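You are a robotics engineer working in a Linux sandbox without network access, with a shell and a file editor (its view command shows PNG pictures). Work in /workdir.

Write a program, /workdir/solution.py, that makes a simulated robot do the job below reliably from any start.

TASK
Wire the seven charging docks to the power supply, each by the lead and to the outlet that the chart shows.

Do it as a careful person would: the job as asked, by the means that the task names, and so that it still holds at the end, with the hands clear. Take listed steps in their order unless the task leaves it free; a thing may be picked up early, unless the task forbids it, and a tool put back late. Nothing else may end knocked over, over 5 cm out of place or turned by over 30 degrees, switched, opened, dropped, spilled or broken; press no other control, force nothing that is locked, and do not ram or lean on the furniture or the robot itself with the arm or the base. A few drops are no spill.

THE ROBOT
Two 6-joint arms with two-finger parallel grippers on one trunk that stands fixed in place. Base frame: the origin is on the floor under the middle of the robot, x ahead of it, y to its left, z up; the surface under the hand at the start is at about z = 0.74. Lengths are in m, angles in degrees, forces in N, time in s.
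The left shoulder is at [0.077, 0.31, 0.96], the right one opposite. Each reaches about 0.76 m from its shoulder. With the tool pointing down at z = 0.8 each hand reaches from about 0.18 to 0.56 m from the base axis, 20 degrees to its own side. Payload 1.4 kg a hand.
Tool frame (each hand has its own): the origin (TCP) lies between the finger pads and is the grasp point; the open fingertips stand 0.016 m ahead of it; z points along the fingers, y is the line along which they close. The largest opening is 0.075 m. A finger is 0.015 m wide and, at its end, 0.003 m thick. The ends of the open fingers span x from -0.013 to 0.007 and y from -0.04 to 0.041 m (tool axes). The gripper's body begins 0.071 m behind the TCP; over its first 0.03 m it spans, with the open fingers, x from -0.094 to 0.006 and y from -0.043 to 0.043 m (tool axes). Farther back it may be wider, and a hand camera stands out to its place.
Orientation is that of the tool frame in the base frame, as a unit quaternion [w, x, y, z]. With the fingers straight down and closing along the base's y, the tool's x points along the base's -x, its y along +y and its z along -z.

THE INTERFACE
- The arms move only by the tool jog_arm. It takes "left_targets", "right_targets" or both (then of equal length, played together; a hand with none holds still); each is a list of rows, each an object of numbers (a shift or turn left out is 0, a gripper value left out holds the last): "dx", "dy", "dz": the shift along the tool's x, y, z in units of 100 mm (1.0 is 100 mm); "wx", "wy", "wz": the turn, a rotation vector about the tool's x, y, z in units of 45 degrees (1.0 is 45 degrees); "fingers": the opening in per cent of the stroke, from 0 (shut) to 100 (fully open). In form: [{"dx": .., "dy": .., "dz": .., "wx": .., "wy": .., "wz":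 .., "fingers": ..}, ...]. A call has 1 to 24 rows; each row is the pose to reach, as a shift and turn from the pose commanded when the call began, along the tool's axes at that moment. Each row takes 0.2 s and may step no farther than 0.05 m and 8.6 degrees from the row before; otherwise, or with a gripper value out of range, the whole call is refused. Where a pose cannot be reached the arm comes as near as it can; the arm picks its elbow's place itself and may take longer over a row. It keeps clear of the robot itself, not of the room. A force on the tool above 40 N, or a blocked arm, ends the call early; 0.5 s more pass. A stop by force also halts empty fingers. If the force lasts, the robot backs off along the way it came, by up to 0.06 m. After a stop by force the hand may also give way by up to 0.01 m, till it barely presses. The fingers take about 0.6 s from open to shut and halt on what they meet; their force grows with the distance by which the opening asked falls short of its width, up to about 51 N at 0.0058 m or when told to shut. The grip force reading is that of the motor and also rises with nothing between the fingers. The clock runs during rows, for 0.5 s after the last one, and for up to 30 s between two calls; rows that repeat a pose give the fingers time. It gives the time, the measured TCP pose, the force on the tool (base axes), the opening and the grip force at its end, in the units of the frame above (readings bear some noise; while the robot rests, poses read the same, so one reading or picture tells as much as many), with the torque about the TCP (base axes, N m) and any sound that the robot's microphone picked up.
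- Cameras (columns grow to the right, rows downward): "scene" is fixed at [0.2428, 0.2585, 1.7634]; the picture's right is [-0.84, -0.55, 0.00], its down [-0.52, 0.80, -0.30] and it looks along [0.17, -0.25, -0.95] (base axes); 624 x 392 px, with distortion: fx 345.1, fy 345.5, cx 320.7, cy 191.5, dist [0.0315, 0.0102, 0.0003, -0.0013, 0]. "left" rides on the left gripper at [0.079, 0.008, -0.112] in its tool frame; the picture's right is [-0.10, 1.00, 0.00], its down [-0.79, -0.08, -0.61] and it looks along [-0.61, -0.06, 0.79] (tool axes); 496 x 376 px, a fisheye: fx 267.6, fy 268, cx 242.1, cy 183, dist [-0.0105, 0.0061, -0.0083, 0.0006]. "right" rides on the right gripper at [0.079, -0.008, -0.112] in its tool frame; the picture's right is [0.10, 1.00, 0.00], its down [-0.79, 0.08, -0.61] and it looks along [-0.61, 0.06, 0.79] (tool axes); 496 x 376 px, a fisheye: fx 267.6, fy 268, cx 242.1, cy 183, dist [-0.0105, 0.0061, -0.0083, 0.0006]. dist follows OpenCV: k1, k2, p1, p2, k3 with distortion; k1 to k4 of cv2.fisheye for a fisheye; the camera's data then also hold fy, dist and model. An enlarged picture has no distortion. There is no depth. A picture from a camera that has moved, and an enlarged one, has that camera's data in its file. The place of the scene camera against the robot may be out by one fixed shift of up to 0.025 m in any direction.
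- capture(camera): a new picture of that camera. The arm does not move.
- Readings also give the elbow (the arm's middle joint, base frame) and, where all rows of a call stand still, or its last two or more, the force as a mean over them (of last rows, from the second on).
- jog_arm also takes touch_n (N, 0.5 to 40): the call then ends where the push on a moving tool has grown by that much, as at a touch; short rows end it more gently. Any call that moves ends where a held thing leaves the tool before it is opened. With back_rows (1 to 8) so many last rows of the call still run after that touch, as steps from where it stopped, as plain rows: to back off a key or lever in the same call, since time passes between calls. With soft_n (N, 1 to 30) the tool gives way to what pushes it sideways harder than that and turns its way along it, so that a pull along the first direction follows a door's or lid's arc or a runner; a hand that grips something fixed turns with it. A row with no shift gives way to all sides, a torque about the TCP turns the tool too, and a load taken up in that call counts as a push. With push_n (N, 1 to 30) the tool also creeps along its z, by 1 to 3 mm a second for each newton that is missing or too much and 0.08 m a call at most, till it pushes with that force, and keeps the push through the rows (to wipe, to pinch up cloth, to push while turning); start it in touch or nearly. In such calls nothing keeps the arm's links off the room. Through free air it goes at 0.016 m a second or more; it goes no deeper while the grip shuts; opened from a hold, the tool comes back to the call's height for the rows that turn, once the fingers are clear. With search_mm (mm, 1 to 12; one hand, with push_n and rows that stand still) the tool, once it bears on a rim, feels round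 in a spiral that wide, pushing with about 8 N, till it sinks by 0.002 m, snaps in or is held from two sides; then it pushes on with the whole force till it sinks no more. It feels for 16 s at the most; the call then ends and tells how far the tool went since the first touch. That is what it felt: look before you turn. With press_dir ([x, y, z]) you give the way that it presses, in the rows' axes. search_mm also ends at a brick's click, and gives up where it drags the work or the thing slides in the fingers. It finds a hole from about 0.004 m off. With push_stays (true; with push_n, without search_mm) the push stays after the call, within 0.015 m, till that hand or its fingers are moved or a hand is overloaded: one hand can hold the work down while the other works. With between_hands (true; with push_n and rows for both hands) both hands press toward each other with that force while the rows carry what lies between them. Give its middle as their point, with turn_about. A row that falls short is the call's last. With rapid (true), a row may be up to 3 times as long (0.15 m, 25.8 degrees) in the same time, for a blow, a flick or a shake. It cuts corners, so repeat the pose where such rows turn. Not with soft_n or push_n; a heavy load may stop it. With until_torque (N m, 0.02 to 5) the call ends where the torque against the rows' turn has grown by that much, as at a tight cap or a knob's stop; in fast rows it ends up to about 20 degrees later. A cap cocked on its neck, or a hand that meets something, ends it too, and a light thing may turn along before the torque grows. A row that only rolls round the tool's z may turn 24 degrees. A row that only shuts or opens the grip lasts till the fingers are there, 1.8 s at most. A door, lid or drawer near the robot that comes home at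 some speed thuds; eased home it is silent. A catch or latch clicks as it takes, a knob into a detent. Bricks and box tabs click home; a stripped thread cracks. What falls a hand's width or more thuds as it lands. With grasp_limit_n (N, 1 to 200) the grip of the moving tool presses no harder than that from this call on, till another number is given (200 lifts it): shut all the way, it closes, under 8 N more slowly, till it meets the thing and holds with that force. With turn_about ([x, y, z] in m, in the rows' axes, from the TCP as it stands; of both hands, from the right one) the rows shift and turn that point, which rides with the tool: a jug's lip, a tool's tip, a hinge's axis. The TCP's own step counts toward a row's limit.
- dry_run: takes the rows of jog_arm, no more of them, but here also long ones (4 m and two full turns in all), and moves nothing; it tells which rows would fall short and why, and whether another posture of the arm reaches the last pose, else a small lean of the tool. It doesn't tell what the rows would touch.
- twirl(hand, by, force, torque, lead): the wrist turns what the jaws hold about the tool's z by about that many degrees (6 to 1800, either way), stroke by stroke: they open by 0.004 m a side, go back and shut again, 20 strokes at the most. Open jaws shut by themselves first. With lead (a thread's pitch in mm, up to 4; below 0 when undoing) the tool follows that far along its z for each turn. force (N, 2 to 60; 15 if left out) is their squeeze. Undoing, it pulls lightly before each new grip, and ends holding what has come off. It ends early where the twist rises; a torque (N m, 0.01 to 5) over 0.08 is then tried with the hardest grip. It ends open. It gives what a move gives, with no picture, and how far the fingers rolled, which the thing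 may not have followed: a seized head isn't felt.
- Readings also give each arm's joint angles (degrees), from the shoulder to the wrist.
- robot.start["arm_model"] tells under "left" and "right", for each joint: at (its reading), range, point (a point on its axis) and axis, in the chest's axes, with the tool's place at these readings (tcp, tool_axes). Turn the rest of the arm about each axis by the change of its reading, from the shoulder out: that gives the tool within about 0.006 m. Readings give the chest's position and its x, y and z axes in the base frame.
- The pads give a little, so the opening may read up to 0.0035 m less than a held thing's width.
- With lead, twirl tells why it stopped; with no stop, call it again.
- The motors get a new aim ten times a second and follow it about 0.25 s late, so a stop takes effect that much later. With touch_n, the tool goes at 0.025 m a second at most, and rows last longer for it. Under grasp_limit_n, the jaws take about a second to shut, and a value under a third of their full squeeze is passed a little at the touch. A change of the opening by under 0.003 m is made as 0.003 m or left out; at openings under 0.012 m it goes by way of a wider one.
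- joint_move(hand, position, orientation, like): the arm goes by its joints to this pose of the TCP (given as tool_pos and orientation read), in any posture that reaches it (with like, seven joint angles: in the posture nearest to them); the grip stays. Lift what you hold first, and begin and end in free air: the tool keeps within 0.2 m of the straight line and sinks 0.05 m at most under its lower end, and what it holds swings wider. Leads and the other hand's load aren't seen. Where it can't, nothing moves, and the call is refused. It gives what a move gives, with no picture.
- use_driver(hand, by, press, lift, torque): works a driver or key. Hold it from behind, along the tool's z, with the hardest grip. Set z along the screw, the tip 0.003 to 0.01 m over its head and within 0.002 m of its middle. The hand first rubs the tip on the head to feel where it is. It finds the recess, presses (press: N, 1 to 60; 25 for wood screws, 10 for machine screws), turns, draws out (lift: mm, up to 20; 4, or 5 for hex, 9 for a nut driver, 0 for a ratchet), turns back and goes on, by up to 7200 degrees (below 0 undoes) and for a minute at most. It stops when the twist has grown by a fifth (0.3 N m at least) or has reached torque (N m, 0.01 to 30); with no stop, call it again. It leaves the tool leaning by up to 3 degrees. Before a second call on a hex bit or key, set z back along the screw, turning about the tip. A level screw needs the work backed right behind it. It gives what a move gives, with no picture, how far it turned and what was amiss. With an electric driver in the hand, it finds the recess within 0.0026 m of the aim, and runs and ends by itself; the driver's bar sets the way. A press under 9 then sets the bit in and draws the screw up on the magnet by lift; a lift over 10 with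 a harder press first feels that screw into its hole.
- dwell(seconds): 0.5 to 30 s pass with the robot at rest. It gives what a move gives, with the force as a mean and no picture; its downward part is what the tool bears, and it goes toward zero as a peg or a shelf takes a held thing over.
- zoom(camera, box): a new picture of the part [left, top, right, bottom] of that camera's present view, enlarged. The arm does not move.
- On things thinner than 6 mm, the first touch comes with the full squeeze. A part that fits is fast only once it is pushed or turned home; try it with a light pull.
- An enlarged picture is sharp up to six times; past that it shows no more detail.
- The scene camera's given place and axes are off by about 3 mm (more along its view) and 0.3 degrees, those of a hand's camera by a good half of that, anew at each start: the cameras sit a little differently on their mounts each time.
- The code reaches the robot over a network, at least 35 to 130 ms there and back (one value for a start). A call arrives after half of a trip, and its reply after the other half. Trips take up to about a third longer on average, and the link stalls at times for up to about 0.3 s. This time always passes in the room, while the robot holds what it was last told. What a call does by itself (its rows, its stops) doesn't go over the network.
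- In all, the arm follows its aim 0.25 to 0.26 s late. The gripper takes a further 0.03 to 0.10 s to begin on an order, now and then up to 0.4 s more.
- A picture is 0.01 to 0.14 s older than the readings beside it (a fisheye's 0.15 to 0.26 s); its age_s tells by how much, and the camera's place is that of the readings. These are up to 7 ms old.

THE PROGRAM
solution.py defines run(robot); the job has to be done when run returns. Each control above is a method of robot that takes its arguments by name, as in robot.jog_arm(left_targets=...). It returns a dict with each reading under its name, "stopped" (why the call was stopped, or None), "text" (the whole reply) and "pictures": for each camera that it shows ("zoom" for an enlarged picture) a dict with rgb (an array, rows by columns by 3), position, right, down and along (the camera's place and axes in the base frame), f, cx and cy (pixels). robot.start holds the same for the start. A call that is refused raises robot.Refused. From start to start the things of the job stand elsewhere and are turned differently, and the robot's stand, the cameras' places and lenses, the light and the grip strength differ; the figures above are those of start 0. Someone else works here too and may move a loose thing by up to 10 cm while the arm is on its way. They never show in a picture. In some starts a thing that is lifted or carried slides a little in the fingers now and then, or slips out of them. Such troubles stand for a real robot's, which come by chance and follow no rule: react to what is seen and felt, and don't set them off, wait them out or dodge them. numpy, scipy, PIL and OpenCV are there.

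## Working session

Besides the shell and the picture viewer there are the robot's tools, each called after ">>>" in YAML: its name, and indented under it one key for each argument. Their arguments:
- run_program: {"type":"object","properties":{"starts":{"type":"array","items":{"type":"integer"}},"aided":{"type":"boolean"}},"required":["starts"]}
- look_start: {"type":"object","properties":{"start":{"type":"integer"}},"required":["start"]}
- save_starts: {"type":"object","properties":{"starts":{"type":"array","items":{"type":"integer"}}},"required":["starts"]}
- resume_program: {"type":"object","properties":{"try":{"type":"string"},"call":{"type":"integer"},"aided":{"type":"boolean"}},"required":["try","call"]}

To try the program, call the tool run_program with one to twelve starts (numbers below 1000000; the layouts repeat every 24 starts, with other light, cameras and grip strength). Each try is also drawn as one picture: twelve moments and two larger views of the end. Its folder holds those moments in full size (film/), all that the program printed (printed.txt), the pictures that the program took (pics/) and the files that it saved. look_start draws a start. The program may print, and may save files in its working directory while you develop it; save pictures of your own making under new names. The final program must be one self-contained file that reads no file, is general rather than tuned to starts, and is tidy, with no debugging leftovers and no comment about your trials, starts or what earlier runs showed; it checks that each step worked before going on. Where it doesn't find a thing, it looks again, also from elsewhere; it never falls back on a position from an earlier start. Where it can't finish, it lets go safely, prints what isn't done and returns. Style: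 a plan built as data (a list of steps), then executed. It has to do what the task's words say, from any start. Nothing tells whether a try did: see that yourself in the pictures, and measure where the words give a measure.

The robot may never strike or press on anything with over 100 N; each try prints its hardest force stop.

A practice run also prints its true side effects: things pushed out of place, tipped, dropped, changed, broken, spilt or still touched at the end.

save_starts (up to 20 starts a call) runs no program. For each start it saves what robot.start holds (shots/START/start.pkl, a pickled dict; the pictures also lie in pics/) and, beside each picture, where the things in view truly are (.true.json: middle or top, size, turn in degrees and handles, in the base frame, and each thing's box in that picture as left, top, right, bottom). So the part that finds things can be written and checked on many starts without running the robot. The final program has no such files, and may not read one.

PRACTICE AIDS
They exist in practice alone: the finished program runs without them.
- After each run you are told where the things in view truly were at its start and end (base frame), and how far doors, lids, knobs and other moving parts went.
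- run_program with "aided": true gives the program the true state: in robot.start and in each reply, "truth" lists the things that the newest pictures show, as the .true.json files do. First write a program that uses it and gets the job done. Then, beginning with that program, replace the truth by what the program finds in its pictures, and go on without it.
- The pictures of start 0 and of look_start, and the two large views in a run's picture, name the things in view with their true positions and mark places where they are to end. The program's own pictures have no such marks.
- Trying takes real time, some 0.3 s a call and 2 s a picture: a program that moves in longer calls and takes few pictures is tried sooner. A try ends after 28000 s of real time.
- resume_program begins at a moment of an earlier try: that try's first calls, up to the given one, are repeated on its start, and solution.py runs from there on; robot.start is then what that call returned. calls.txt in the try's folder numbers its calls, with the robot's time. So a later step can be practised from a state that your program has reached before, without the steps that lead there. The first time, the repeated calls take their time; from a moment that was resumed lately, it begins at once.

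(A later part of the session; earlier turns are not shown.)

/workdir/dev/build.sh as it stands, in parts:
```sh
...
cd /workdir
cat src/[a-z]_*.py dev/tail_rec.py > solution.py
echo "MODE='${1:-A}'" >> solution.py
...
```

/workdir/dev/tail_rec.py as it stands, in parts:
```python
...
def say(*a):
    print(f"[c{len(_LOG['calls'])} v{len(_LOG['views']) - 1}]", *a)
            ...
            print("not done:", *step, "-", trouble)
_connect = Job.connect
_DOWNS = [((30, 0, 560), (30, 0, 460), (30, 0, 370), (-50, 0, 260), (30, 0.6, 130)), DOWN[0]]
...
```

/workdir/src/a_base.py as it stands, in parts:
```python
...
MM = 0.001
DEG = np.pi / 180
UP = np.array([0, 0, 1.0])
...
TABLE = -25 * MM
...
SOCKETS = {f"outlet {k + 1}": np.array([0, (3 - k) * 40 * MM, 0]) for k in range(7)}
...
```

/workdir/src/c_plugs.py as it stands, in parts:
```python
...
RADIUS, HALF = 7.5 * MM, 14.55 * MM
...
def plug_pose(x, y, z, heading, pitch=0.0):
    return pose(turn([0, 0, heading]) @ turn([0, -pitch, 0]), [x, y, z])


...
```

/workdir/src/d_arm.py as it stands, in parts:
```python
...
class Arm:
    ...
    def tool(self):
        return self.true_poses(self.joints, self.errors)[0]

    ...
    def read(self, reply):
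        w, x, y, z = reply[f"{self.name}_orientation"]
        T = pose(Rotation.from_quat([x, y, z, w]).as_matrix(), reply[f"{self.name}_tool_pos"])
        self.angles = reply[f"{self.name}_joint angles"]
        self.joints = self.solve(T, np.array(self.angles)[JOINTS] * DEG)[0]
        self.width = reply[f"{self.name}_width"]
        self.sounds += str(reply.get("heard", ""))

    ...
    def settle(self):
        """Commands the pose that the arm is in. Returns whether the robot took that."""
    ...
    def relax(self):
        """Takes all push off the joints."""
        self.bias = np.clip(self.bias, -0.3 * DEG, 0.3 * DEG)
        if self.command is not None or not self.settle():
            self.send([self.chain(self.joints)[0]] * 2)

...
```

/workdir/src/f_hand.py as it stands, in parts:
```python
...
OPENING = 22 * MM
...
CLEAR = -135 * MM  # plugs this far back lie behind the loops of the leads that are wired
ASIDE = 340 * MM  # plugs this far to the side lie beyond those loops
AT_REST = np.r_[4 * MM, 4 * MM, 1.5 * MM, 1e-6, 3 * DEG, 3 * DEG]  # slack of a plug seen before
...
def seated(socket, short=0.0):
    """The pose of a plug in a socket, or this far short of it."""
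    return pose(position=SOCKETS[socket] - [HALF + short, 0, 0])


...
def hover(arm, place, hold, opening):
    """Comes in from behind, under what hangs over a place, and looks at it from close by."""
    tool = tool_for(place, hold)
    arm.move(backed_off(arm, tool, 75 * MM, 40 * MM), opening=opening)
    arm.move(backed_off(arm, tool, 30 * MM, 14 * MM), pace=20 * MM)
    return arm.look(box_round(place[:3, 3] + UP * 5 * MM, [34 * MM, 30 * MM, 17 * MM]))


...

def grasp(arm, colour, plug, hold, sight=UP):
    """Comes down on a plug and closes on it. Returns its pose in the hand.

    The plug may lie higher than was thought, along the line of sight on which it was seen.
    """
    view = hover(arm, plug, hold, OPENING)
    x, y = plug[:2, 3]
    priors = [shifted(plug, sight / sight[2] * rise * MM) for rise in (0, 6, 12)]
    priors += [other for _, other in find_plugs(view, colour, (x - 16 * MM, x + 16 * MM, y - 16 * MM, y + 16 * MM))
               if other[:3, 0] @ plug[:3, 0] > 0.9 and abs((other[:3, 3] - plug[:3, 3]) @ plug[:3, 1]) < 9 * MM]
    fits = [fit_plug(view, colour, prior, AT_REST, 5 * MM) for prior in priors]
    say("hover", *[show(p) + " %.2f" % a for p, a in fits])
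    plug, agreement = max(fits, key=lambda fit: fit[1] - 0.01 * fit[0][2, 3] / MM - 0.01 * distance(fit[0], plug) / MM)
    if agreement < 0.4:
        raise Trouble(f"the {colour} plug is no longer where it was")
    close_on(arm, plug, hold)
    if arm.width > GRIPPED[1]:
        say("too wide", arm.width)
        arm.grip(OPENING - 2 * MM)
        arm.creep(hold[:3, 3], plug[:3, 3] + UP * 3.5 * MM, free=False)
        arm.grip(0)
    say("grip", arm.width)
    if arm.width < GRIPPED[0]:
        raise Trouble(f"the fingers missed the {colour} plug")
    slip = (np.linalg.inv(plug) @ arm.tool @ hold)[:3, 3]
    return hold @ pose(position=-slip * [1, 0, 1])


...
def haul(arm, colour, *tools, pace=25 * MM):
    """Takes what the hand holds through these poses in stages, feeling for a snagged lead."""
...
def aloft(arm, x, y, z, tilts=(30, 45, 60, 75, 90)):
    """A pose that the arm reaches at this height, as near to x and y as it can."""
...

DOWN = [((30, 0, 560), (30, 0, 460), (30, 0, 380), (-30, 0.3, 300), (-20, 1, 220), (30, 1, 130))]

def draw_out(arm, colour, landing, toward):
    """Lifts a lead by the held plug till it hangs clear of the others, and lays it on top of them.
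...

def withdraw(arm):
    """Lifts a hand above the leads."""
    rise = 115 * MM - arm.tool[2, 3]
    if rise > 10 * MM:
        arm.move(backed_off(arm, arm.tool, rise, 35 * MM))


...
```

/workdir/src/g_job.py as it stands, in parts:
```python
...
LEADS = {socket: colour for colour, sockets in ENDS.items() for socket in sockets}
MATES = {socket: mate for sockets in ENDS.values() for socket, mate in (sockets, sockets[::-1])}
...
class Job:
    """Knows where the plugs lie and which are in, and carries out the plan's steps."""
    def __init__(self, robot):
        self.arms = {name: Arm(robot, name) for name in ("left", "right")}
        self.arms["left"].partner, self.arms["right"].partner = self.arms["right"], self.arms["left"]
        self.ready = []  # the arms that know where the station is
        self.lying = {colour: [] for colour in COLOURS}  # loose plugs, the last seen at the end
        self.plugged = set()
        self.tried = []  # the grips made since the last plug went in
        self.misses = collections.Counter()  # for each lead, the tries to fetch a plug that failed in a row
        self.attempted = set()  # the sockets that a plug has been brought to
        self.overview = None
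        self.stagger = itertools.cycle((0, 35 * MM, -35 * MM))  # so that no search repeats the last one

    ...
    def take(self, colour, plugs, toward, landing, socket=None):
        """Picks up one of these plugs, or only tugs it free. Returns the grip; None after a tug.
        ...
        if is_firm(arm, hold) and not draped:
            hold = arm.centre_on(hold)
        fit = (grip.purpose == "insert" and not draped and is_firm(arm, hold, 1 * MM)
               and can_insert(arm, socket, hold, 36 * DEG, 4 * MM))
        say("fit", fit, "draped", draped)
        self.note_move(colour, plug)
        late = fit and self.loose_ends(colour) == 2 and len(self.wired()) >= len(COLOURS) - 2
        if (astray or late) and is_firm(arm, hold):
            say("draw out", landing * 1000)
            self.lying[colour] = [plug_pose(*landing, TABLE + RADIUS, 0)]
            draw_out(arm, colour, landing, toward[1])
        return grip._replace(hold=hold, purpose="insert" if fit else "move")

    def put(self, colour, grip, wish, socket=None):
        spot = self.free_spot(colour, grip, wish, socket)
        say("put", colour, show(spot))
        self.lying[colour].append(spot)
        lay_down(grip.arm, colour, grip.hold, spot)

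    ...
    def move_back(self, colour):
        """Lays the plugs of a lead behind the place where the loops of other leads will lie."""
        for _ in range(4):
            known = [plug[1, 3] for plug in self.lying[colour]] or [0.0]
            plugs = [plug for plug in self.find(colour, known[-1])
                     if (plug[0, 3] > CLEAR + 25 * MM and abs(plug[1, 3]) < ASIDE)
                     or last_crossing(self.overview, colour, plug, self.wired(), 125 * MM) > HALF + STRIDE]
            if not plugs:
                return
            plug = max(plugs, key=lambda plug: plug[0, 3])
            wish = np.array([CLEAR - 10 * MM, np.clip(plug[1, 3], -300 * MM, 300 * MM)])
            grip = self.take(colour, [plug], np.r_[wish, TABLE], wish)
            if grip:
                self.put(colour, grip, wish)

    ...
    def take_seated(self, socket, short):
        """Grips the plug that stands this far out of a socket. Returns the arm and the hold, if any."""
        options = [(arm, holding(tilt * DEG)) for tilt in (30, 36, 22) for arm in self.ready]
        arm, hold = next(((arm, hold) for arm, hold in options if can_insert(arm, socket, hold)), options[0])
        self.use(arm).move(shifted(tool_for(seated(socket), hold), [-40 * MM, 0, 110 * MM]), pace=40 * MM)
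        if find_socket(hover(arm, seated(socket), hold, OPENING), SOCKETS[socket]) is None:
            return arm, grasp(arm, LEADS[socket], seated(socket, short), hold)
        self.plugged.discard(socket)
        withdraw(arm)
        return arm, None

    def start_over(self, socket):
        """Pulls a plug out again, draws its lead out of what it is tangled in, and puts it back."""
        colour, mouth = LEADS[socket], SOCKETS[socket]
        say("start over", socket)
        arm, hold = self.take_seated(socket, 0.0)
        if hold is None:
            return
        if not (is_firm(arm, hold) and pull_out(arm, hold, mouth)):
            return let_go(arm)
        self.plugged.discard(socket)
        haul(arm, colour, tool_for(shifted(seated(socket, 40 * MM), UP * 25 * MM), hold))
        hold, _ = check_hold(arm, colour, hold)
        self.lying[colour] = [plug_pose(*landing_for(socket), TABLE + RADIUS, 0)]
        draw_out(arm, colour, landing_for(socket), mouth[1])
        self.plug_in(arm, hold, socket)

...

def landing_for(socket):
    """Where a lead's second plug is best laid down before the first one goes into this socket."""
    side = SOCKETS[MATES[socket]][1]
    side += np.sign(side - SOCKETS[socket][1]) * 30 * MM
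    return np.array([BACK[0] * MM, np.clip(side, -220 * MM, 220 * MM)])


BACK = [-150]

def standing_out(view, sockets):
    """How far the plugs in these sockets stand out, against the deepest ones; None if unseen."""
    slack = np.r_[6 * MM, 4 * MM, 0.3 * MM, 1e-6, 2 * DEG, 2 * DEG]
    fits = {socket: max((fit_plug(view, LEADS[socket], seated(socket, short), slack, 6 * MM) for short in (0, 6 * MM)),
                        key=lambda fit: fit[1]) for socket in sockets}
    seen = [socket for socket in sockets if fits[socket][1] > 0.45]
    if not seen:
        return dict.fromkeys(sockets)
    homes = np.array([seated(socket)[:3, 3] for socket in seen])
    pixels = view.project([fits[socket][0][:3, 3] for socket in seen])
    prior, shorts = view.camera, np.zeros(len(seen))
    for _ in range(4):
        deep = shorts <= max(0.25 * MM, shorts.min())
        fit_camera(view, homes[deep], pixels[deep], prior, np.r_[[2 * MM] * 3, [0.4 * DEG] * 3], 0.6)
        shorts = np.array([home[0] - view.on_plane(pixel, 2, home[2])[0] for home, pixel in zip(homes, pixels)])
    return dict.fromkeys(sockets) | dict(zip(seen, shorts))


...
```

```bash
cd /workdir; cp -r src src_old26; python3 - <<'E'
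p='src/f_hand.py'; s=open(p).read()
a=s.index("DOWN = [(("); b=s.index("def withdraw")
s=s[:a]+'''def draw_out(arm, colour, side, toward):
    """Lifts a lead by the held plug till it hangs clear of the others, and lays it on top of them.

    The plug is tipped up as it rises, so that what lies on it slides off. The other plug comes
    down at y = side. The hand goes back as that one touches the table, which keeps it from sliding
    to the table's edge, and ends beside it, on the side of toward.
    """
    x, y = min(arm.tool[0, 3], -80 * MM), np.clip(arm.tool[1, 3], -330 * MM, 330 * MM)
    offset = np.copysign(max(abs(toward - side) / 2, 60 * MM), toward - side)
    up = [aloft(arm, x, y, z * MM, (75, 60, 45, 90)) for z in (130, 250, 360, 460, 560)]
    down = [aloft(arm, LANDING + ahead * MM, side, z * MM) for ahead, z in ((30, 560), (30, 460), (30, 370), (-50, 260))]
    haul(arm, colour, *up, *down, aloft(arm, LANDING + 20 * MM, side + offset, 130 * MM))


'''+s[b:]
s=s.replace('''ASIDE = 340 * MM''','''LANDING = -120 * MM  # where the hanging plug of a lifted lead is set down
BRINK = -235 * MM  # plugs farther back than this may be pushed off the table
ASIDE = 340 * MM''')
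s=s.replace('''def grasp(arm, colour, plug, hold, sight=UP):''','''def grasp(arm, colour, plug, hold, sight=UP, opening=OPENING):''')
s=s.replace('''    view = hover(arm, plug, hold, OPENING)
    x, y = plug[:2, 3]''','''    view = hover(arm, plug, hold, opening)
    x, y = plug[:2, 3]''')
open(p,'w').write(s)

p='src/d_arm.py'; s=open(p).read()
s=s.replace('''        """Takes all push off the joints."""
        self.bias = np.clip(self.bias, -0.3 * DEG, 0.3 * DEG)
        if self.command is not None or not self.settle():
''','''        """Takes all push off the joints. A stop has done that already."""
        self.bias = np.clip(self.bias, -0.3 * DEG, 0.3 * DEG)
        if self.command is not None:
''')
open(p,'w').write(s)

p='src/g_job.py'; s=open(p).read()
s=s.replace('''            say("draw out", landing * 1000)
            self.lying[colour] = [plug_pose(*landing, TABLE + RADIUS, 0)]
            draw_out(arm, colour, landing, toward[1])
''','''            self.lay_on_top(arm, colour, landing, toward[1])
''')
s=s.replace('''        self.lying[colour] = [plug_pose(*landing_for(socket), TABLE + RADIUS, 0)]
        draw_out(arm, colour, landing_for(socket), mouth[1])
''','''        self.lay_on_top(arm, colour, landing_for(socket), mouth[1])
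''')
s=s.replace('''    def put(self, colour, grip, wish, socket=None):''','''    def lay_on_top(self, arm, colour, landing, toward):
        say("draw out", landing * 1000)
        self.lying[colour] = [plug_pose(LANDING, landing, TABLE + RADIUS, 0)]
        draw_out(arm, colour, landing, toward)

    def put(self, colour, grip, wish, socket=None):''')
s=s.replace('''                     if (plug[0, 3] > CLEAR + 25 * MM and abs(plug[1, 3]) < ASIDE)
''','''                     if plug[0, 3] < BRINK or (plug[0, 3] > CLEAR + 25 * MM and abs(plug[1, 3]) < ASIDE)
''')
s=s.replace('''plug = max(plugs, key=lambda plug: plug[0, 3])''','''plug = max(plugs, key=lambda plug: (plug[0, 3] < BRINK, plug[0, 3]))''')
s=s.replace('''grip = self.take(colour, [plug], np.r_[wish, TABLE], wish)''','''grip = self.take(colour, [plug], np.r_[wish, TABLE], wish[1])''')
a=s.index("def landing_for"); b=s.index("def standing_out")
s=s[:a]+'''def landing_for(socket):
    """The y at which a lead's second plug is best laid down before the first goes into this socket."""
    side = SOCKETS[MATES[socket]][1]
    return np.clip(side + np.sign(side - SOCKETS[socket][1]) * 30 * MM, -220 * MM, 220 * MM)


'''+s[b:]
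s=s.replace('''        self.stagger = itertools''','''        self.openings = itertools.cycle((OPENING, 34 * MM))  # so that a finger gets past a hanging cable
        self.stagger = itertools''')
s=s.replace('''return arm, grasp(arm, LEADS[socket], seated(socket, short), hold)''','''return arm, grasp(arm, LEADS[socket], seated(socket, short), hold, opening=next(self.openings))''')
open(p,'w').write(s)

p='dev/tail_rec.py'; s=open(p).read()
s=s[:s.index("_connect = Job.connect")]
open(p,'w').write(s)
E
cat src/a_base.py | sed -n 60,160p; cat src/b_station.py
```

```text
    return Rotation.from_matrix(rotation).as_rotvec()


def squared_up(matrix):
    u, _, v = np.linalg.svd(matrix)
    return u @ v


def unit(vector):
    return vector / np.linalg.norm(vector, axis=-1, keepdims=True)


def apply(T, points):
    return np.asarray(points) @ T[:3, :3].T + T[:3, 3]


def nudged(T, step):
    """T shifted by step[:3] and turned about its own origin by step[3:], in outer axes."""
    return pose(turn(step[3:]) @ T[:3, :3], T[:3, 3] + step[:3])


def shifted(T, shift):
    return pose(T[:3, :3], T[:3, 3] + shift)


def difference(A, B):
    """The step that nudges B to A."""
    return np.r_[A[:3, 3] - B[:3, 3], turn_vector(A[:3, :3] @ B[:3, :3].T)]


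def stages(A, B, stride):
    """Poses on the straight way from A to B, at most a stride apart; the last one is B."""
    gap = difference(B, A)
    count = int(np.linalg.norm(gap[:3]) / stride) + 1
    return [nudged(A, gap * (k + 1) / count) for k in range(count)]


def distance(A, B):
    return np.linalg.norm(A[:3, 3] - B[:3, 3])


def tool_pose(position, tilt, heading=0.0):
    """The tool with its fingers leaning by tilt from straight down toward the heading."""
    return pose(turn([0, 0, heading]) @ turn([0, -tilt, 0]) @ np.diag([-1.0, 1.0, -1.0]), position)


def camera_pose(picture):
    axes = np.array([picture["right"], picture["down"], picture["along"]], float).T
    return pose(squared_up(axes), picture["position"])


class View:
    """An enlarged picture and the pose of its camera."""

    def __init__(self, picture, camera):
        self.rgb = picture["rgb"].astype(np.float32)
        self.grey = np.log(self.rgb.mean(axis=2) + 4)
        self.focal = float(picture["f"])
        self.centre = np.array([picture["cx"], picture["cy"]], float)
        self.camera = camera

    def local(self, points):
        return (np.asarray(points) - self.camera[:3, 3]) @ self.camera[:3, :3]

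    def project(self, points):
        local = self.local(points)
        return local[..., :2] / np.maximum(local[..., 2:], 1e-3) * self.focal + self.centre

    def rays(self, pixels):
        flat = (np.asarray(pixels) - self.centre) / self.focal
        return np.concatenate([flat, np.ones_like(flat[..., :1])], axis=-1) @ self.camera[:3, :3].T

    def on_plane(self, pixels, axis, level):
        rays, eye = self.rays(pixels), self.camera[:3, 3]
        return eye + rays * (level - eye[axis]) / rays[..., axis:axis + 1]

    def inside(self, pixels, margin=0):
        size = np.array(self.grey.shape[::-1]) - 1
        return np.all((pixels >= margin) & (pixels <= size - margin), axis=-1)


def sample(image, pixels):
    """The image's values at pixels of any shape [..., 2]."""
    grid = np.asarray(pixels, np.float32)
    flat = grid.reshape(-1, grid.shape[-2], 2)
    values = cv2.remap(image, flat, None, cv2.INTER_LINEAR, borderMode=cv2.BORDER_REPLICATE)
    return values.reshape(grid.shape[:-1] + image.shape[2:])


def peak_offset(before, at, after):
    """Where a parabola through three values round a peak has its top."""
    return np.clip(0.5 * (before - after) / np.minimum(before - 2 * at + after, -1e-9), -1, 1)


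# ------------------------------------------------------------------------ seeing the station

def find_holes(view):
    """The middles of the dark round spots in a picture, in pixels."""
    grey = cv2.GaussianBlur(view.grey, (0, 0), 0.7)
    radii = view.focal * 3 * MM / np.geomspace(0.45, 0.12, 7)
    layers = []
    for radius in radii:
        soft = cv2.GaussianBlur(grey, (0, 0), radius / np.sqrt(2))
        xx, yy, xy = (cv2.Sobel(soft, cv2.CV_32F, *order) for order in ((2, 0), (0, 2), (1, 1)))
        layers.append(radius ** 2 / 16 * (xx + yy - np.sqrt((xx - yy) ** 2 + 4 * xy ** 2)))
    layers = np.array(layers)
    peaks = (layers == ndimage.maximum_filter(layers, size=(3, 5, 5))) & (layers > 0.04)
    angles = np.linspace(0, 2 * np.pi, 24, endpoint=False)
    fan = np.c_[np.cos(angles), np.sin(angles)][:, None] * np.linspace(0, 1.8, 19)[:, None]
    holes = []
    for layer, row, column in zip(*np.nonzero(peaks)):
        middle, radius = np.array([column, row], float), radii[layer]
        if not view.inside(middle, 1.8 * radius):
            continue
        for _ in range(4):
            profile = sample(grey, middle + radius * fan)
            floor, rim = profile[:, :3].mean(), profile[:, 10:].max(axis=1)
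            dark = np.clip(((floor + np.median(rim)) / 2 - profile) / 0.05 + 0.5, 0, 1)
            reach = np.minimum.accumulate(dark, axis=1).sum(axis=1) / 10
            middle = middle + 2 * radius * (reach[:, None] * fan[:, 10]).mean(axis=0)
        waves = np.abs(np.fft.rfft(reach)) / max(reach.sum(), 1e-6)
        if rim.min() - floor > 0.15 and waves[2] < 0.2 and np.linalg.norm(waves[3:]) < 0.04:
            if all(np.hypot(*(other - middle)) > 3 for other in holes):
                holes.append(middle)
    return np.array(holes).reshape(-1, 2)


def find_socket(view, middle, reach=6 * MM):
    """The pixel of a socket that is expected near a point, even if half hidden; else None."""
    grain = 0.15 * MM
    steps = np.arange(-reach - 4 * MM, reach + 4 * MM, grain)
    face = middle + np.stack(np.broadcast_arrays(0, steps, steps[:, None]), axis=-1)
    patch = cv2.GaussianBlur(sample(view.grey, view.project(face)), (0, 0), 1.5)
    slopes = [cv2.Sobel(patch, cv2.CV_32F, *order) / 8 for order in ((1, 0), (0, 1))]
    size = np.hypot(*slopes)
    count, votes = len(steps), 0
    for angle in np.arange(0, 360, 7.5) * DEG:
        outward = np.array([np.cos(angle), np.sin(angle)])
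        radial = np.maximum(slopes[0] * outward[0] + slopes[1] * outward[1], 0)
        vote = (radial / (size + 1e-6)) ** 6 * size / (size + 0.04)
        shift = np.c_[np.eye(2), -outward * 3 * MM / grain]
        votes = votes + cv2.warpAffine(vote.astype(np.float32), shift, (count, count)) / 48
    votes[np.hypot(steps, steps[:, None]) > reach] = 0
    row, column = np.unravel_index(votes.argmax(), votes.shape)
    if votes.max() < 0.3:
        return None
    top = np.maximum(votes[row - 4:row + 5, column - 4:column + 5] - 0.8 * votes.max(), 0)
    return view.project(np.tensordot(top / top.sum(), face[row - 4:row + 5, column - 4:column + 5]))


def fit_camera(view, points, pixels, prior, slack, noise=0.3):
    """Moves the view's camera till points fall on their pixels, within slack of the prior.

    Returns each point's remaining error in pixels and the information matrix of the fit.
    """
    stiffness = np.diag(1 / np.square(slack))
    for lap in range(8):
        local, axes = view.local(points), view.camera[:3, :3]
        error = pixels - view.project(points)
        slope = np.zeros((len(points), 2, 3))
        slope[:, 0, 0] = slope[:, 1, 1] = 1
        slope[:, :, 2] = -local[:, :2] / local[:, 2:]
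        slope = slope @ axes.T * (view.focal / local[:, 2, None, None])
        lever = (points - view.camera[:3, 3])[:, None]
        slope = np.concatenate([-slope, np.cross(slope, lever)], axis=2)
        size = np.linalg.norm(error, axis=1)
        weight = 1 / noise ** 2 / (1 + (size / max(2 * noise, 1.5 * np.median(size))) ** 4)
        seen = np.einsum("n,nij,nik->jk", weight, slope, slope)
        pull = np.einsum("n,nij,ni->j", weight, slope, error)
        pull += stiffness @ difference(prior, view.camera)
        view.camera = nudged(view.camera, np.linalg.solve(seen + stiffness, pull))
    return np.linalg.norm(pixels - view.project(points), axis=1), seen


def pair_up(view, holes, tolerance):
    """The sockets that a hole lies near in the picture, and those holes."""
    if len(holes) == 0:
        return np.zeros(0, int), holes
    gaps = np.linalg.norm(view.project(HOLES)[:, None] - holes, axis=2)
    near = gaps.min(axis=1) < tolerance
    return np.flatnonzero(near), holes[gaps.argmin(axis=1)[near]]


def follow_station(view):
    """Places a view by the sockets, knowing its place to some millimetres."""
    holes, prior = find_holes(view), view.camera
    slack = np.r_[[2 * MM] * 3, [0.6 * DEG] * 3]
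    shifts = (holes - view.project(HOLES)[:, None]).reshape(-1, 2)
    shifts = shifts[np.linalg.norm(shifts, axis=1) < 0.05 * view.focal]
    if len(shifts) < 2:
        return None
    support = np.sum(np.linalg.norm(shifts - shifts[:, None], axis=2) < 0.012 * view.focal, axis=1)
    shift = shifts[np.argmax(support - 25 * np.linalg.norm(shifts, axis=1) / view.focal)]
    which, pixels = pair_up(view, holes - shift, 0.015 * view.focal)
    pixels = pixels + shift
    for tolerance in (0.008, 0.003):
        fit_camera(view, HOLES[which], pixels, prior, slack)
        which, pixels = pair_up(view, holes, tolerance * view.focal)
        if len(which) < 2:
            return None
    return fit_camera(view, HOLES[which], pixels, prior, slack)


def recognise_station(view):
    """Places a view by the pattern of the sockets, knowing only roughly how it is turned."""
    holes, prior = find_holes(view), view.camera
    slack = np.r_[[1.0] * 3, [5 * DEG] * 3]
    rays = view.rays(holes)
    flat = rays / rays[:, :1]
    options = []
    for a, b in np.ndindex(len(holes), len(holes)):
        step = flat[a] - flat[b]
        if step[1] < 0.1 or step[1] > 0.32 or abs(step[2]) > 0.3 * step[1]:
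            continue
        for k in range(6):
            view.camera = pose(prior[:3, :3], HOLES[k] - flat[a] * 40 * MM / step[1])
            which, pixels = [k, k + 1], holes[[a, b]]
            for tolerance in (0.04, 0.02, 0.01, 0.003):
                fit_camera(view, HOLES[which], pixels, prior, slack)
                which, pixels = pair_up(view, holes, tolerance * view.focal)
                if len(which) < 3:
                    break
            else:
                if np.sum(which >= 7) >= 1 and np.sum(which < 7) >= 3:
                    options.append((len(which), view.camera, which, pixels))
    view.camera = prior
    if not options:
        return None
    count, camera, which, pixels = max(options, key=lambda option: option[0])
    rivals = [n for n, other, _, _ in options if abs(other[1, 3] - camera[1, 3]) > 20 * MM]
    if count < max([6] + [n + 1 for n in rivals]):
        return None
    view.camera = camera
    return fit_camera(view, HOLES[which], pixels, prior, slack)
```

```bash
cd /workdir; cat src/c_plugs.py
```

```text
# -------------------------------------------------------------------------- seeing the plugs

# A plug's frame lies in the middle of its body, with x toward the barrel.
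RADIUS, HALF = 7.5 * MM, 14.55 * MM
TIP = np.array([24 * MM, 0, 0])
CABLE = 2.3 * MM  # the radius of a cable
LENGTH = 415 * MM  # of a lead, between the middles of its plugs
STRIDE = 5 * MM  # the step in which a cable is followed
HUES = {"red": 0, "orange": 23, "yellow": 50, "green": 138, "blue": 220, "purple": 275}
COLOURS = tuple(colour for _, colour, _ in CHART)


def plug_pose(x, y, z, heading, pitch=0.0):
    return pose(turn([0, 0, heading]) @ turn([0, -pitch, 0]), [x, y, z])


def heading_of(T):
    return np.arctan2(T[1, 0], T[0, 0])


def pitch_of(T):
    return np.arcsin(np.clip(T[2, 0], -1, 1))


def table_brightness(view, light, plain):
    """How bright the bare table would be at each pixel."""
    step = 6
    rows, columns = np.mgrid[:light.shape[0]:step, :light.shape[1]:step]
    pixels = np.stack([columns, rows], axis=-1)
    spots = view.on_plane(pixels, 2, TABLE)
    bare = plain[::step, ::step] & (view.rays(pixels)[..., 2] < -0.1) & ~on_station(spots)
    values = light[::step, ::step]
    if bare.sum() < 50:
        return np.full_like(light, np.median(light))
    ground = np.full_like(values, np.percentile(values[bare], 65))
    for blur, low, high in ((14, 0.55, 1.35), (8, 0.75, 1.2), (6, 0.85, 1.12)):
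        weight = (bare & (values > low * ground) & (values < high * ground)).astype(np.float32)
        total, count = (cv2.GaussianBlur(image, (0, 0), blur) for image in (values * weight, weight))
        ground = (total + 0.02 * ground) / (count + 0.02)
    return cv2.resize(ground, light.shape[::-1])


def colour_layers(view):
    """For each lead, an image that falls off at the lead's edge, and a mask of its colour."""
    if not hasattr(view, "layers"):
        rgb = cv2.GaussianBlur(view.rgb, (0, 0), 0.8)
        top = rgb.max(axis=2)
        plain = (top - rgb.min(axis=2) < 0.3 * top) & (top > 60)
        cast = np.median(rgb[plain], axis=0) if plain.sum() > 500 else np.ones(3)
        rgb = (rgb * cast.mean() / cast).astype(np.float32)
        hue, saturation, value = cv2.split(cv2.cvtColor(rgb, cv2.COLOR_RGB2HSV))
        off = np.abs((hue - np.array(list(HUES.values()))[:, None, None] + 180) % 360 - 180)
        chroma = saturation * value
        vivid = (saturation > 0.3) & (chroma > 15)
        view.layers = {}
        for k, colour in enumerate(HUES):
            own = (off.argmin(axis=0) == k) & (off[k] < 35)
            softened = cv2.GaussianBlur(own.astype(np.float32), (0, 0), 0.7)
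            view.layers[colour] = (chroma * np.minimum(1, 2 * softened), own & vivid)
        light = rgb.min(axis=2)
        ground = table_brightness(view, light, saturation < 0.2)
        view.layers["white"] = (light, (light > 1.14 * ground + 2) & (saturation < 0.2))
    return view.layers


def lead_masks(view, colour):
    """Where a lead shows in a picture, and where the other leads do."""
    layers = colour_layers(view)
    others = np.any([layers[other][1] for other in COLOURS if other != colour], axis=0)
    return layers[colour][1].astype(np.float32), others.astype(np.float32)


def share_of(view, mask, frame, xs, ys, z=0):
    """The share of a level patch (in mm, in a plug's or cable's frame) that a mask covers."""
    patch = np.stack(np.broadcast_arrays(np.asarray(xs)[:, None], ys, z), axis=-1) * MM
    return sample(mask, view.project(apply(frame, patch))).mean()


def outline(view, plug):
    """Points on the outline of a plug's body, in the plug's frame, with their picture normals."""
    eye = apply(np.linalg.inv(plug), view.camera[:3, 3])
    facing = np.arctan2(eye[2], eye[1])
    spread = np.arccos(min(1.0, RADIUS / np.hypot(eye[1], eye[2])))
    points, tangents = [], []
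    for angle in (facing - spread, facing + spread):
        for x in np.linspace(-HALF + 2 * MM, HALF - 2 * MM, 14):
            points.append([x, RADIUS * np.cos(angle), RADIUS * np.sin(angle)])
            tangents.append([1, 0, 0])
    for end in (-1, 1):
        far_rim = end * eye[0] > HALF
        middle, span = (facing + np.pi, np.pi - spread) if far_rim else (facing, spread)
        rim = RADIUS - 0.15 * MM
        for angle in middle + span * np.linspace(-0.85, 0.85, 16):
            points.append([end * (HALF - 0.5 * MM), rim * np.cos(angle), rim * np.sin(angle)])
            tangents.append([0, -np.sin(angle), np.cos(angle)])
    points, tangents = np.array(points), np.array(tangents)
    pixels = view.project(apply(plug, points))
    along = unit(view.project(apply(plug, points + 0.1 * MM * tangents)) - pixels)
    normals = np.c_[along[:, 1], -along[:, 0]]
    outward = np.sum(normals * (pixels - view.project(plug[:3, 3])), axis=1)
    normals *= np.sign(outward)[:, None]

    # Where the strain relief leaves the body there is no edge to see.
    root, tail = view.project(apply(plug, [[-HALF, 0, 0], [-HALF - 25 * MM, 0, 0]]))
    share = np.clip((pixels - root) @ (tail - root) / np.sum((tail - root) ** 2), 0, 1)
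    gap = np.linalg.norm(pixels - root - share[:, None] * (tail - root), axis=1)
    free = gap > 4.2 * MM * view.focal / view.local(plug[:3, 3])[2]
    return points[free], normals[free]


def fit_plug(view, colour, prior, slack, reach=4 * MM, tool=None):
    """Fits a plug's outline to the picture's edges, within slack (plug axes) of the prior.

    Returns the pose and the share of the unhidden outline that lies on an edge. If a tool holds
    the plug, its pads hide the flanks, and a white plug may be darker than what is behind it.
    """
    layer, plug, slack = colour_layers(view)[colour][0], prior, np.asarray(slack)
    step, agreement, others = np.zeros(6), 0.0, lead_masks(view, colour)[1]

    def moved(step):
        return prior @ pose(turn(step[3:]), step[:3])

    for window in reach * np.array([1, 0.7, 0.45, 0.3, 0.2]) + 0.4 * MM:
        points, normals = outline(view, plug)
        if tool is not None:
            ahead = np.maximum(points[:, 0], apply(np.linalg.inv(tool) @ plug, points)[:, 0])
            bare = (np.abs(points[:, 1]) < 6.6 * MM) | (ahead > 7 * MM)
            points, normals = points[bare], normals[bare]
        pixels, scale = view.project(apply(plug, points)), view.focal / view.local(plug[:3, 3])[2]
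        if not (scale > 0 and view.inside(pixels, 2).mean() > 0.7):
            return prior, 0.0
        offsets = np.arange(-np.ceil(window * scale) - 2, np.ceil(window * scale) + 2.1, 0.5)
        profile = sample(layer, pixels[:, None] + normals[:, None] * offsets[:, None])
        fall = -ndimage.gaussian_filter1d(profile, max(1.5, 0.25 * MM * scale), axis=1, order=1)
        fall = np.abs(fall) if tool is not None and colour == "white" else fall
        favoured = fall * np.exp(-0.5 * (offsets / (window * scale)) ** 2)
        each, at = np.arange(len(points)), 1 + favoured[:, 1:-1].argmax(axis=1)
        strength = fall[each, at]
        edge = offsets[at] + 0.5 * peak_offset(fall[each, at - 1], strength, fall[each, at + 1])
        trust = np.clip(strength / max(0.5 * np.percentile(strength, 75), 1.0), 0, 1)
        hidden = sample(others, pixels - normals * 1 * MM * scale) > 0.5
        trust *= view.inside(pixels, 2) & ~hidden
        found = pixels + normals * edge[:, None]

        def misses(step):
            return np.sum((view.project(apply(moved(step), points)) - found) * normals, axis=1)

        noise = max(0.5, 0.15 * window * scale)
        for _ in range(4):
            miss = misses(step)
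            slope = np.array([misses(step + 1e-5 * e) - miss for e in np.eye(6)]).T / 1e-5
            weight = trust ** 2 / noise ** 2 / (1 + (miss / noise) ** 2) / 4
            normal = slope.T @ (slope * weight[:, None]) + np.diag(slack ** -2.0)
            step = step - np.linalg.solve(normal, slope.T @ (weight * miss) + step / slack ** 2)
        plug = moved(step)
        on_edge = (np.abs(misses(step)) < max(1.0, 0.4 * MM * scale)) & (trust > 0.4)
        agreement = on_edge.mean() / max(1 - 0.8 * hidden.mean(), 0.6)
    return plug, agreement


def likeness(view, masks, middles, heading):
    """How well a lying plug at each of these places explains a lead's mask: about 1 at best."""
    own, others = masks
    axis, middles = np.array([np.cos(heading), np.sin(heading), 0]), middles[:, None]
    sight = unit(middles - view.camera[:3, 3])
    across = np.cross(axis, sight)
    overhang = RADIUS * np.abs(sight @ axis) / np.linalg.norm(across, axis=-1)

    def shares(xs, ys, beyond=0):
        x, y = (grid.ravel() * MM for grid in np.meshgrid(xs, ys))
        pixels = view.project(middles + axis * (x + beyond * overhang)[..., None] + unit(across) * y[:, None])
        return sample(own, pixels).mean(axis=1), sample(others, pixels).mean(axis=1)

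    body, over_body = shares([-12, -8, -4, 0, 4, 8, 12], [-5, 0, 5])
    tail, over_tail = shares([-17, -20, -23, -27], [0], -1)
    flanks = shares([-10, -3, 3, 10], [-10, 10])[0]
    nose = shares([17, 21], [-3, 0, 3], 1)[0]
    shoulders = shares([-18, -22], [-6.5, 6.5], -1)[0]
    return (0.8 * (body + 0.7 * np.minimum(over_body, body)) + 0.2 * (tail + 0.6 * over_tail)
            - 0.6 * flanks - 0.4 * nose - 0.3 * shoulders)


def overlaps(plug, places):
    """Whether these places are too near a plug to be the middle of another one."""
    along, aside, _ = np.abs(apply(np.linalg.inv(plug), places)).T
    return (along < 27 * MM) & (aside < 11.5 * MM)


def find_plugs(view, colour, area):
    """The plugs of one colour that lie in an area (x0, x1, y0, y1), also under other leads.

    Returns (merit, pose) for each, the surest first; the merit is about 2 at best.
    """
    xs, ys = np.arange(area[0], area[1], MM), np.arange(area[2], area[3], MM)
    ground = np.stack(np.broadcast_arrays(xs[:, None], ys, TABLE + RADIUS), axis=-1)
    pixels, masks = view.project(ground), lead_masks(view, colour)
    own, others = ((sample(mask, pixels) > 0.5) & view.inside(pixels) & ~on_station(ground) for mask in masks)
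    bridged = ndimage.binary_closing(own, iterations=5) & ndimage.binary_dilation(others)
    depth = ndimage.distance_transform_edt(own | bridged)
    thick = ndimage.binary_dilation((depth > 3.9) & (ndimage.maximum_filter(depth, size=21) < 17), iterations=2)
    places, headings = ground[::2, ::2][thick[::2, ::2]], np.arange(0, 360, 10) * DEG
    if len(places) == 0:
        return []
    scores = np.array([likeness(view, masks, places, heading) for heading in headings])
    slack = np.r_[10 * MM, 10 * MM, 2.5 * MM, 1e-6, 6 * DEG, 20 * DEG]
    plugs = []
    for _ in range(8):
        way, place = np.unravel_index(scores.argmax(), scores.shape)
        if scores.max() < 0.45:
            break
        plug, agreement = fit_plug(view, colour, plug_pose(*places[place], headings[way]), slack, 3 * MM)
        merit = scores.max() + agreement
        scores[:, np.linalg.norm(places - places[place], axis=1) < 6 * MM] = 0
        if (agreement > 0.45 and merit > 1.12 and share_of(view, masks[0], plug, range(-12, 13), range(-5, 6)) > 0.4
                and not any(overlaps(other, plug[:3, 3]) for _, other in plugs)):
            plugs.append((merit, plug))
            scores[:, overlaps(plug, places)] = 0
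    return sorted(plugs, key=lambda found: -found[0])


def trace_cable(view, colour, plug, length):
    """Follows a plug's cable back over the table, as long as it shows or lies under other leads.

    Returns, for every STRIDE, the length from the plug's middle and a frame with x toward the plug.
    """
    own, others = lead_masks(view, colour)
    bends = np.array([0, -7, 7, -16, 16, -28, 28]) * DEG
    start = apply(plug, [-HALF - STRIDE, 0, 0])
    paths, scores, gaps = np.array([[np.r_[start, heading_of(plug)]]]), np.zeros(1), np.zeros(1)
    for level in np.maximum(start[2] - 1 * MM * np.arange(length / STRIDE), TABLE + CABLE):
        headings = (paths[:, -1, 3, None] + bends).ravel()
        axes = np.c_[np.cos(headings), np.sin(headings), 0 * headings]
        points = np.repeat(paths[:, -1, :3], len(bends), axis=0) - STRIDE * axes
        points[:, 2] = level
        pixels = view.project(points[:, None] + np.cross(UP, axes)[:, None] * np.linspace(-2, 2, 5)[:, None] * MM)
        seen, hidden = (sample(mask, pixels).mean(axis=1) * view.inside(pixels[:, 2]) for mask in (own, others))
        gaps = (np.repeat(gaps, len(bends)) + np.where(hidden > 0.4, 1, 3)) * (seen < 0.4)
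        scores = (scores[:, None] - 1.5 * bends ** 2).ravel() + seen + 0.5 * hidden
        order = np.array([k for k in np.argsort(-scores) if gaps[k] < 9], int)
        if len(order) == 0:
            break
        steps = np.c_[points, headings]
        keep = order[np.sort(np.unique(np.round(steps[order] / [MM, MM, 1, 10 * DEG]), axis=0, return_index=True)[1])[:60]]
        paths = np.concatenate([paths[keep // len(bends)], steps[keep, None]], axis=1)
        scores, gaps = scores[keep], gaps[keep]
    steps = np.c_[paths[0, :, :3], ndimage.uniform_filter1d(paths[0, :, 3], 4)]
    return [(HALF + (k + 1) * STRIDE, plug_pose(*step)) for k, step in enumerate(steps)]


def last_crossing(view, colour, plug, covers, length):
    """How far behind a plug's middle a lead of the colours in covers still lies across it; else 0."""
    frames = [(back, plug @ pose(position=[-back, 0, 0])) for back in STRIDE * np.arange(1, 4)]
    frames += trace_cable(view, colour, plug, length)
    return max((back for mask in (lead_masks(view, cover)[0] for cover in covers)
                for back, frame in frames if share_of(view, mask, frame, [-2, 0, 2], [0]) > 0.5), default=0.0)
```

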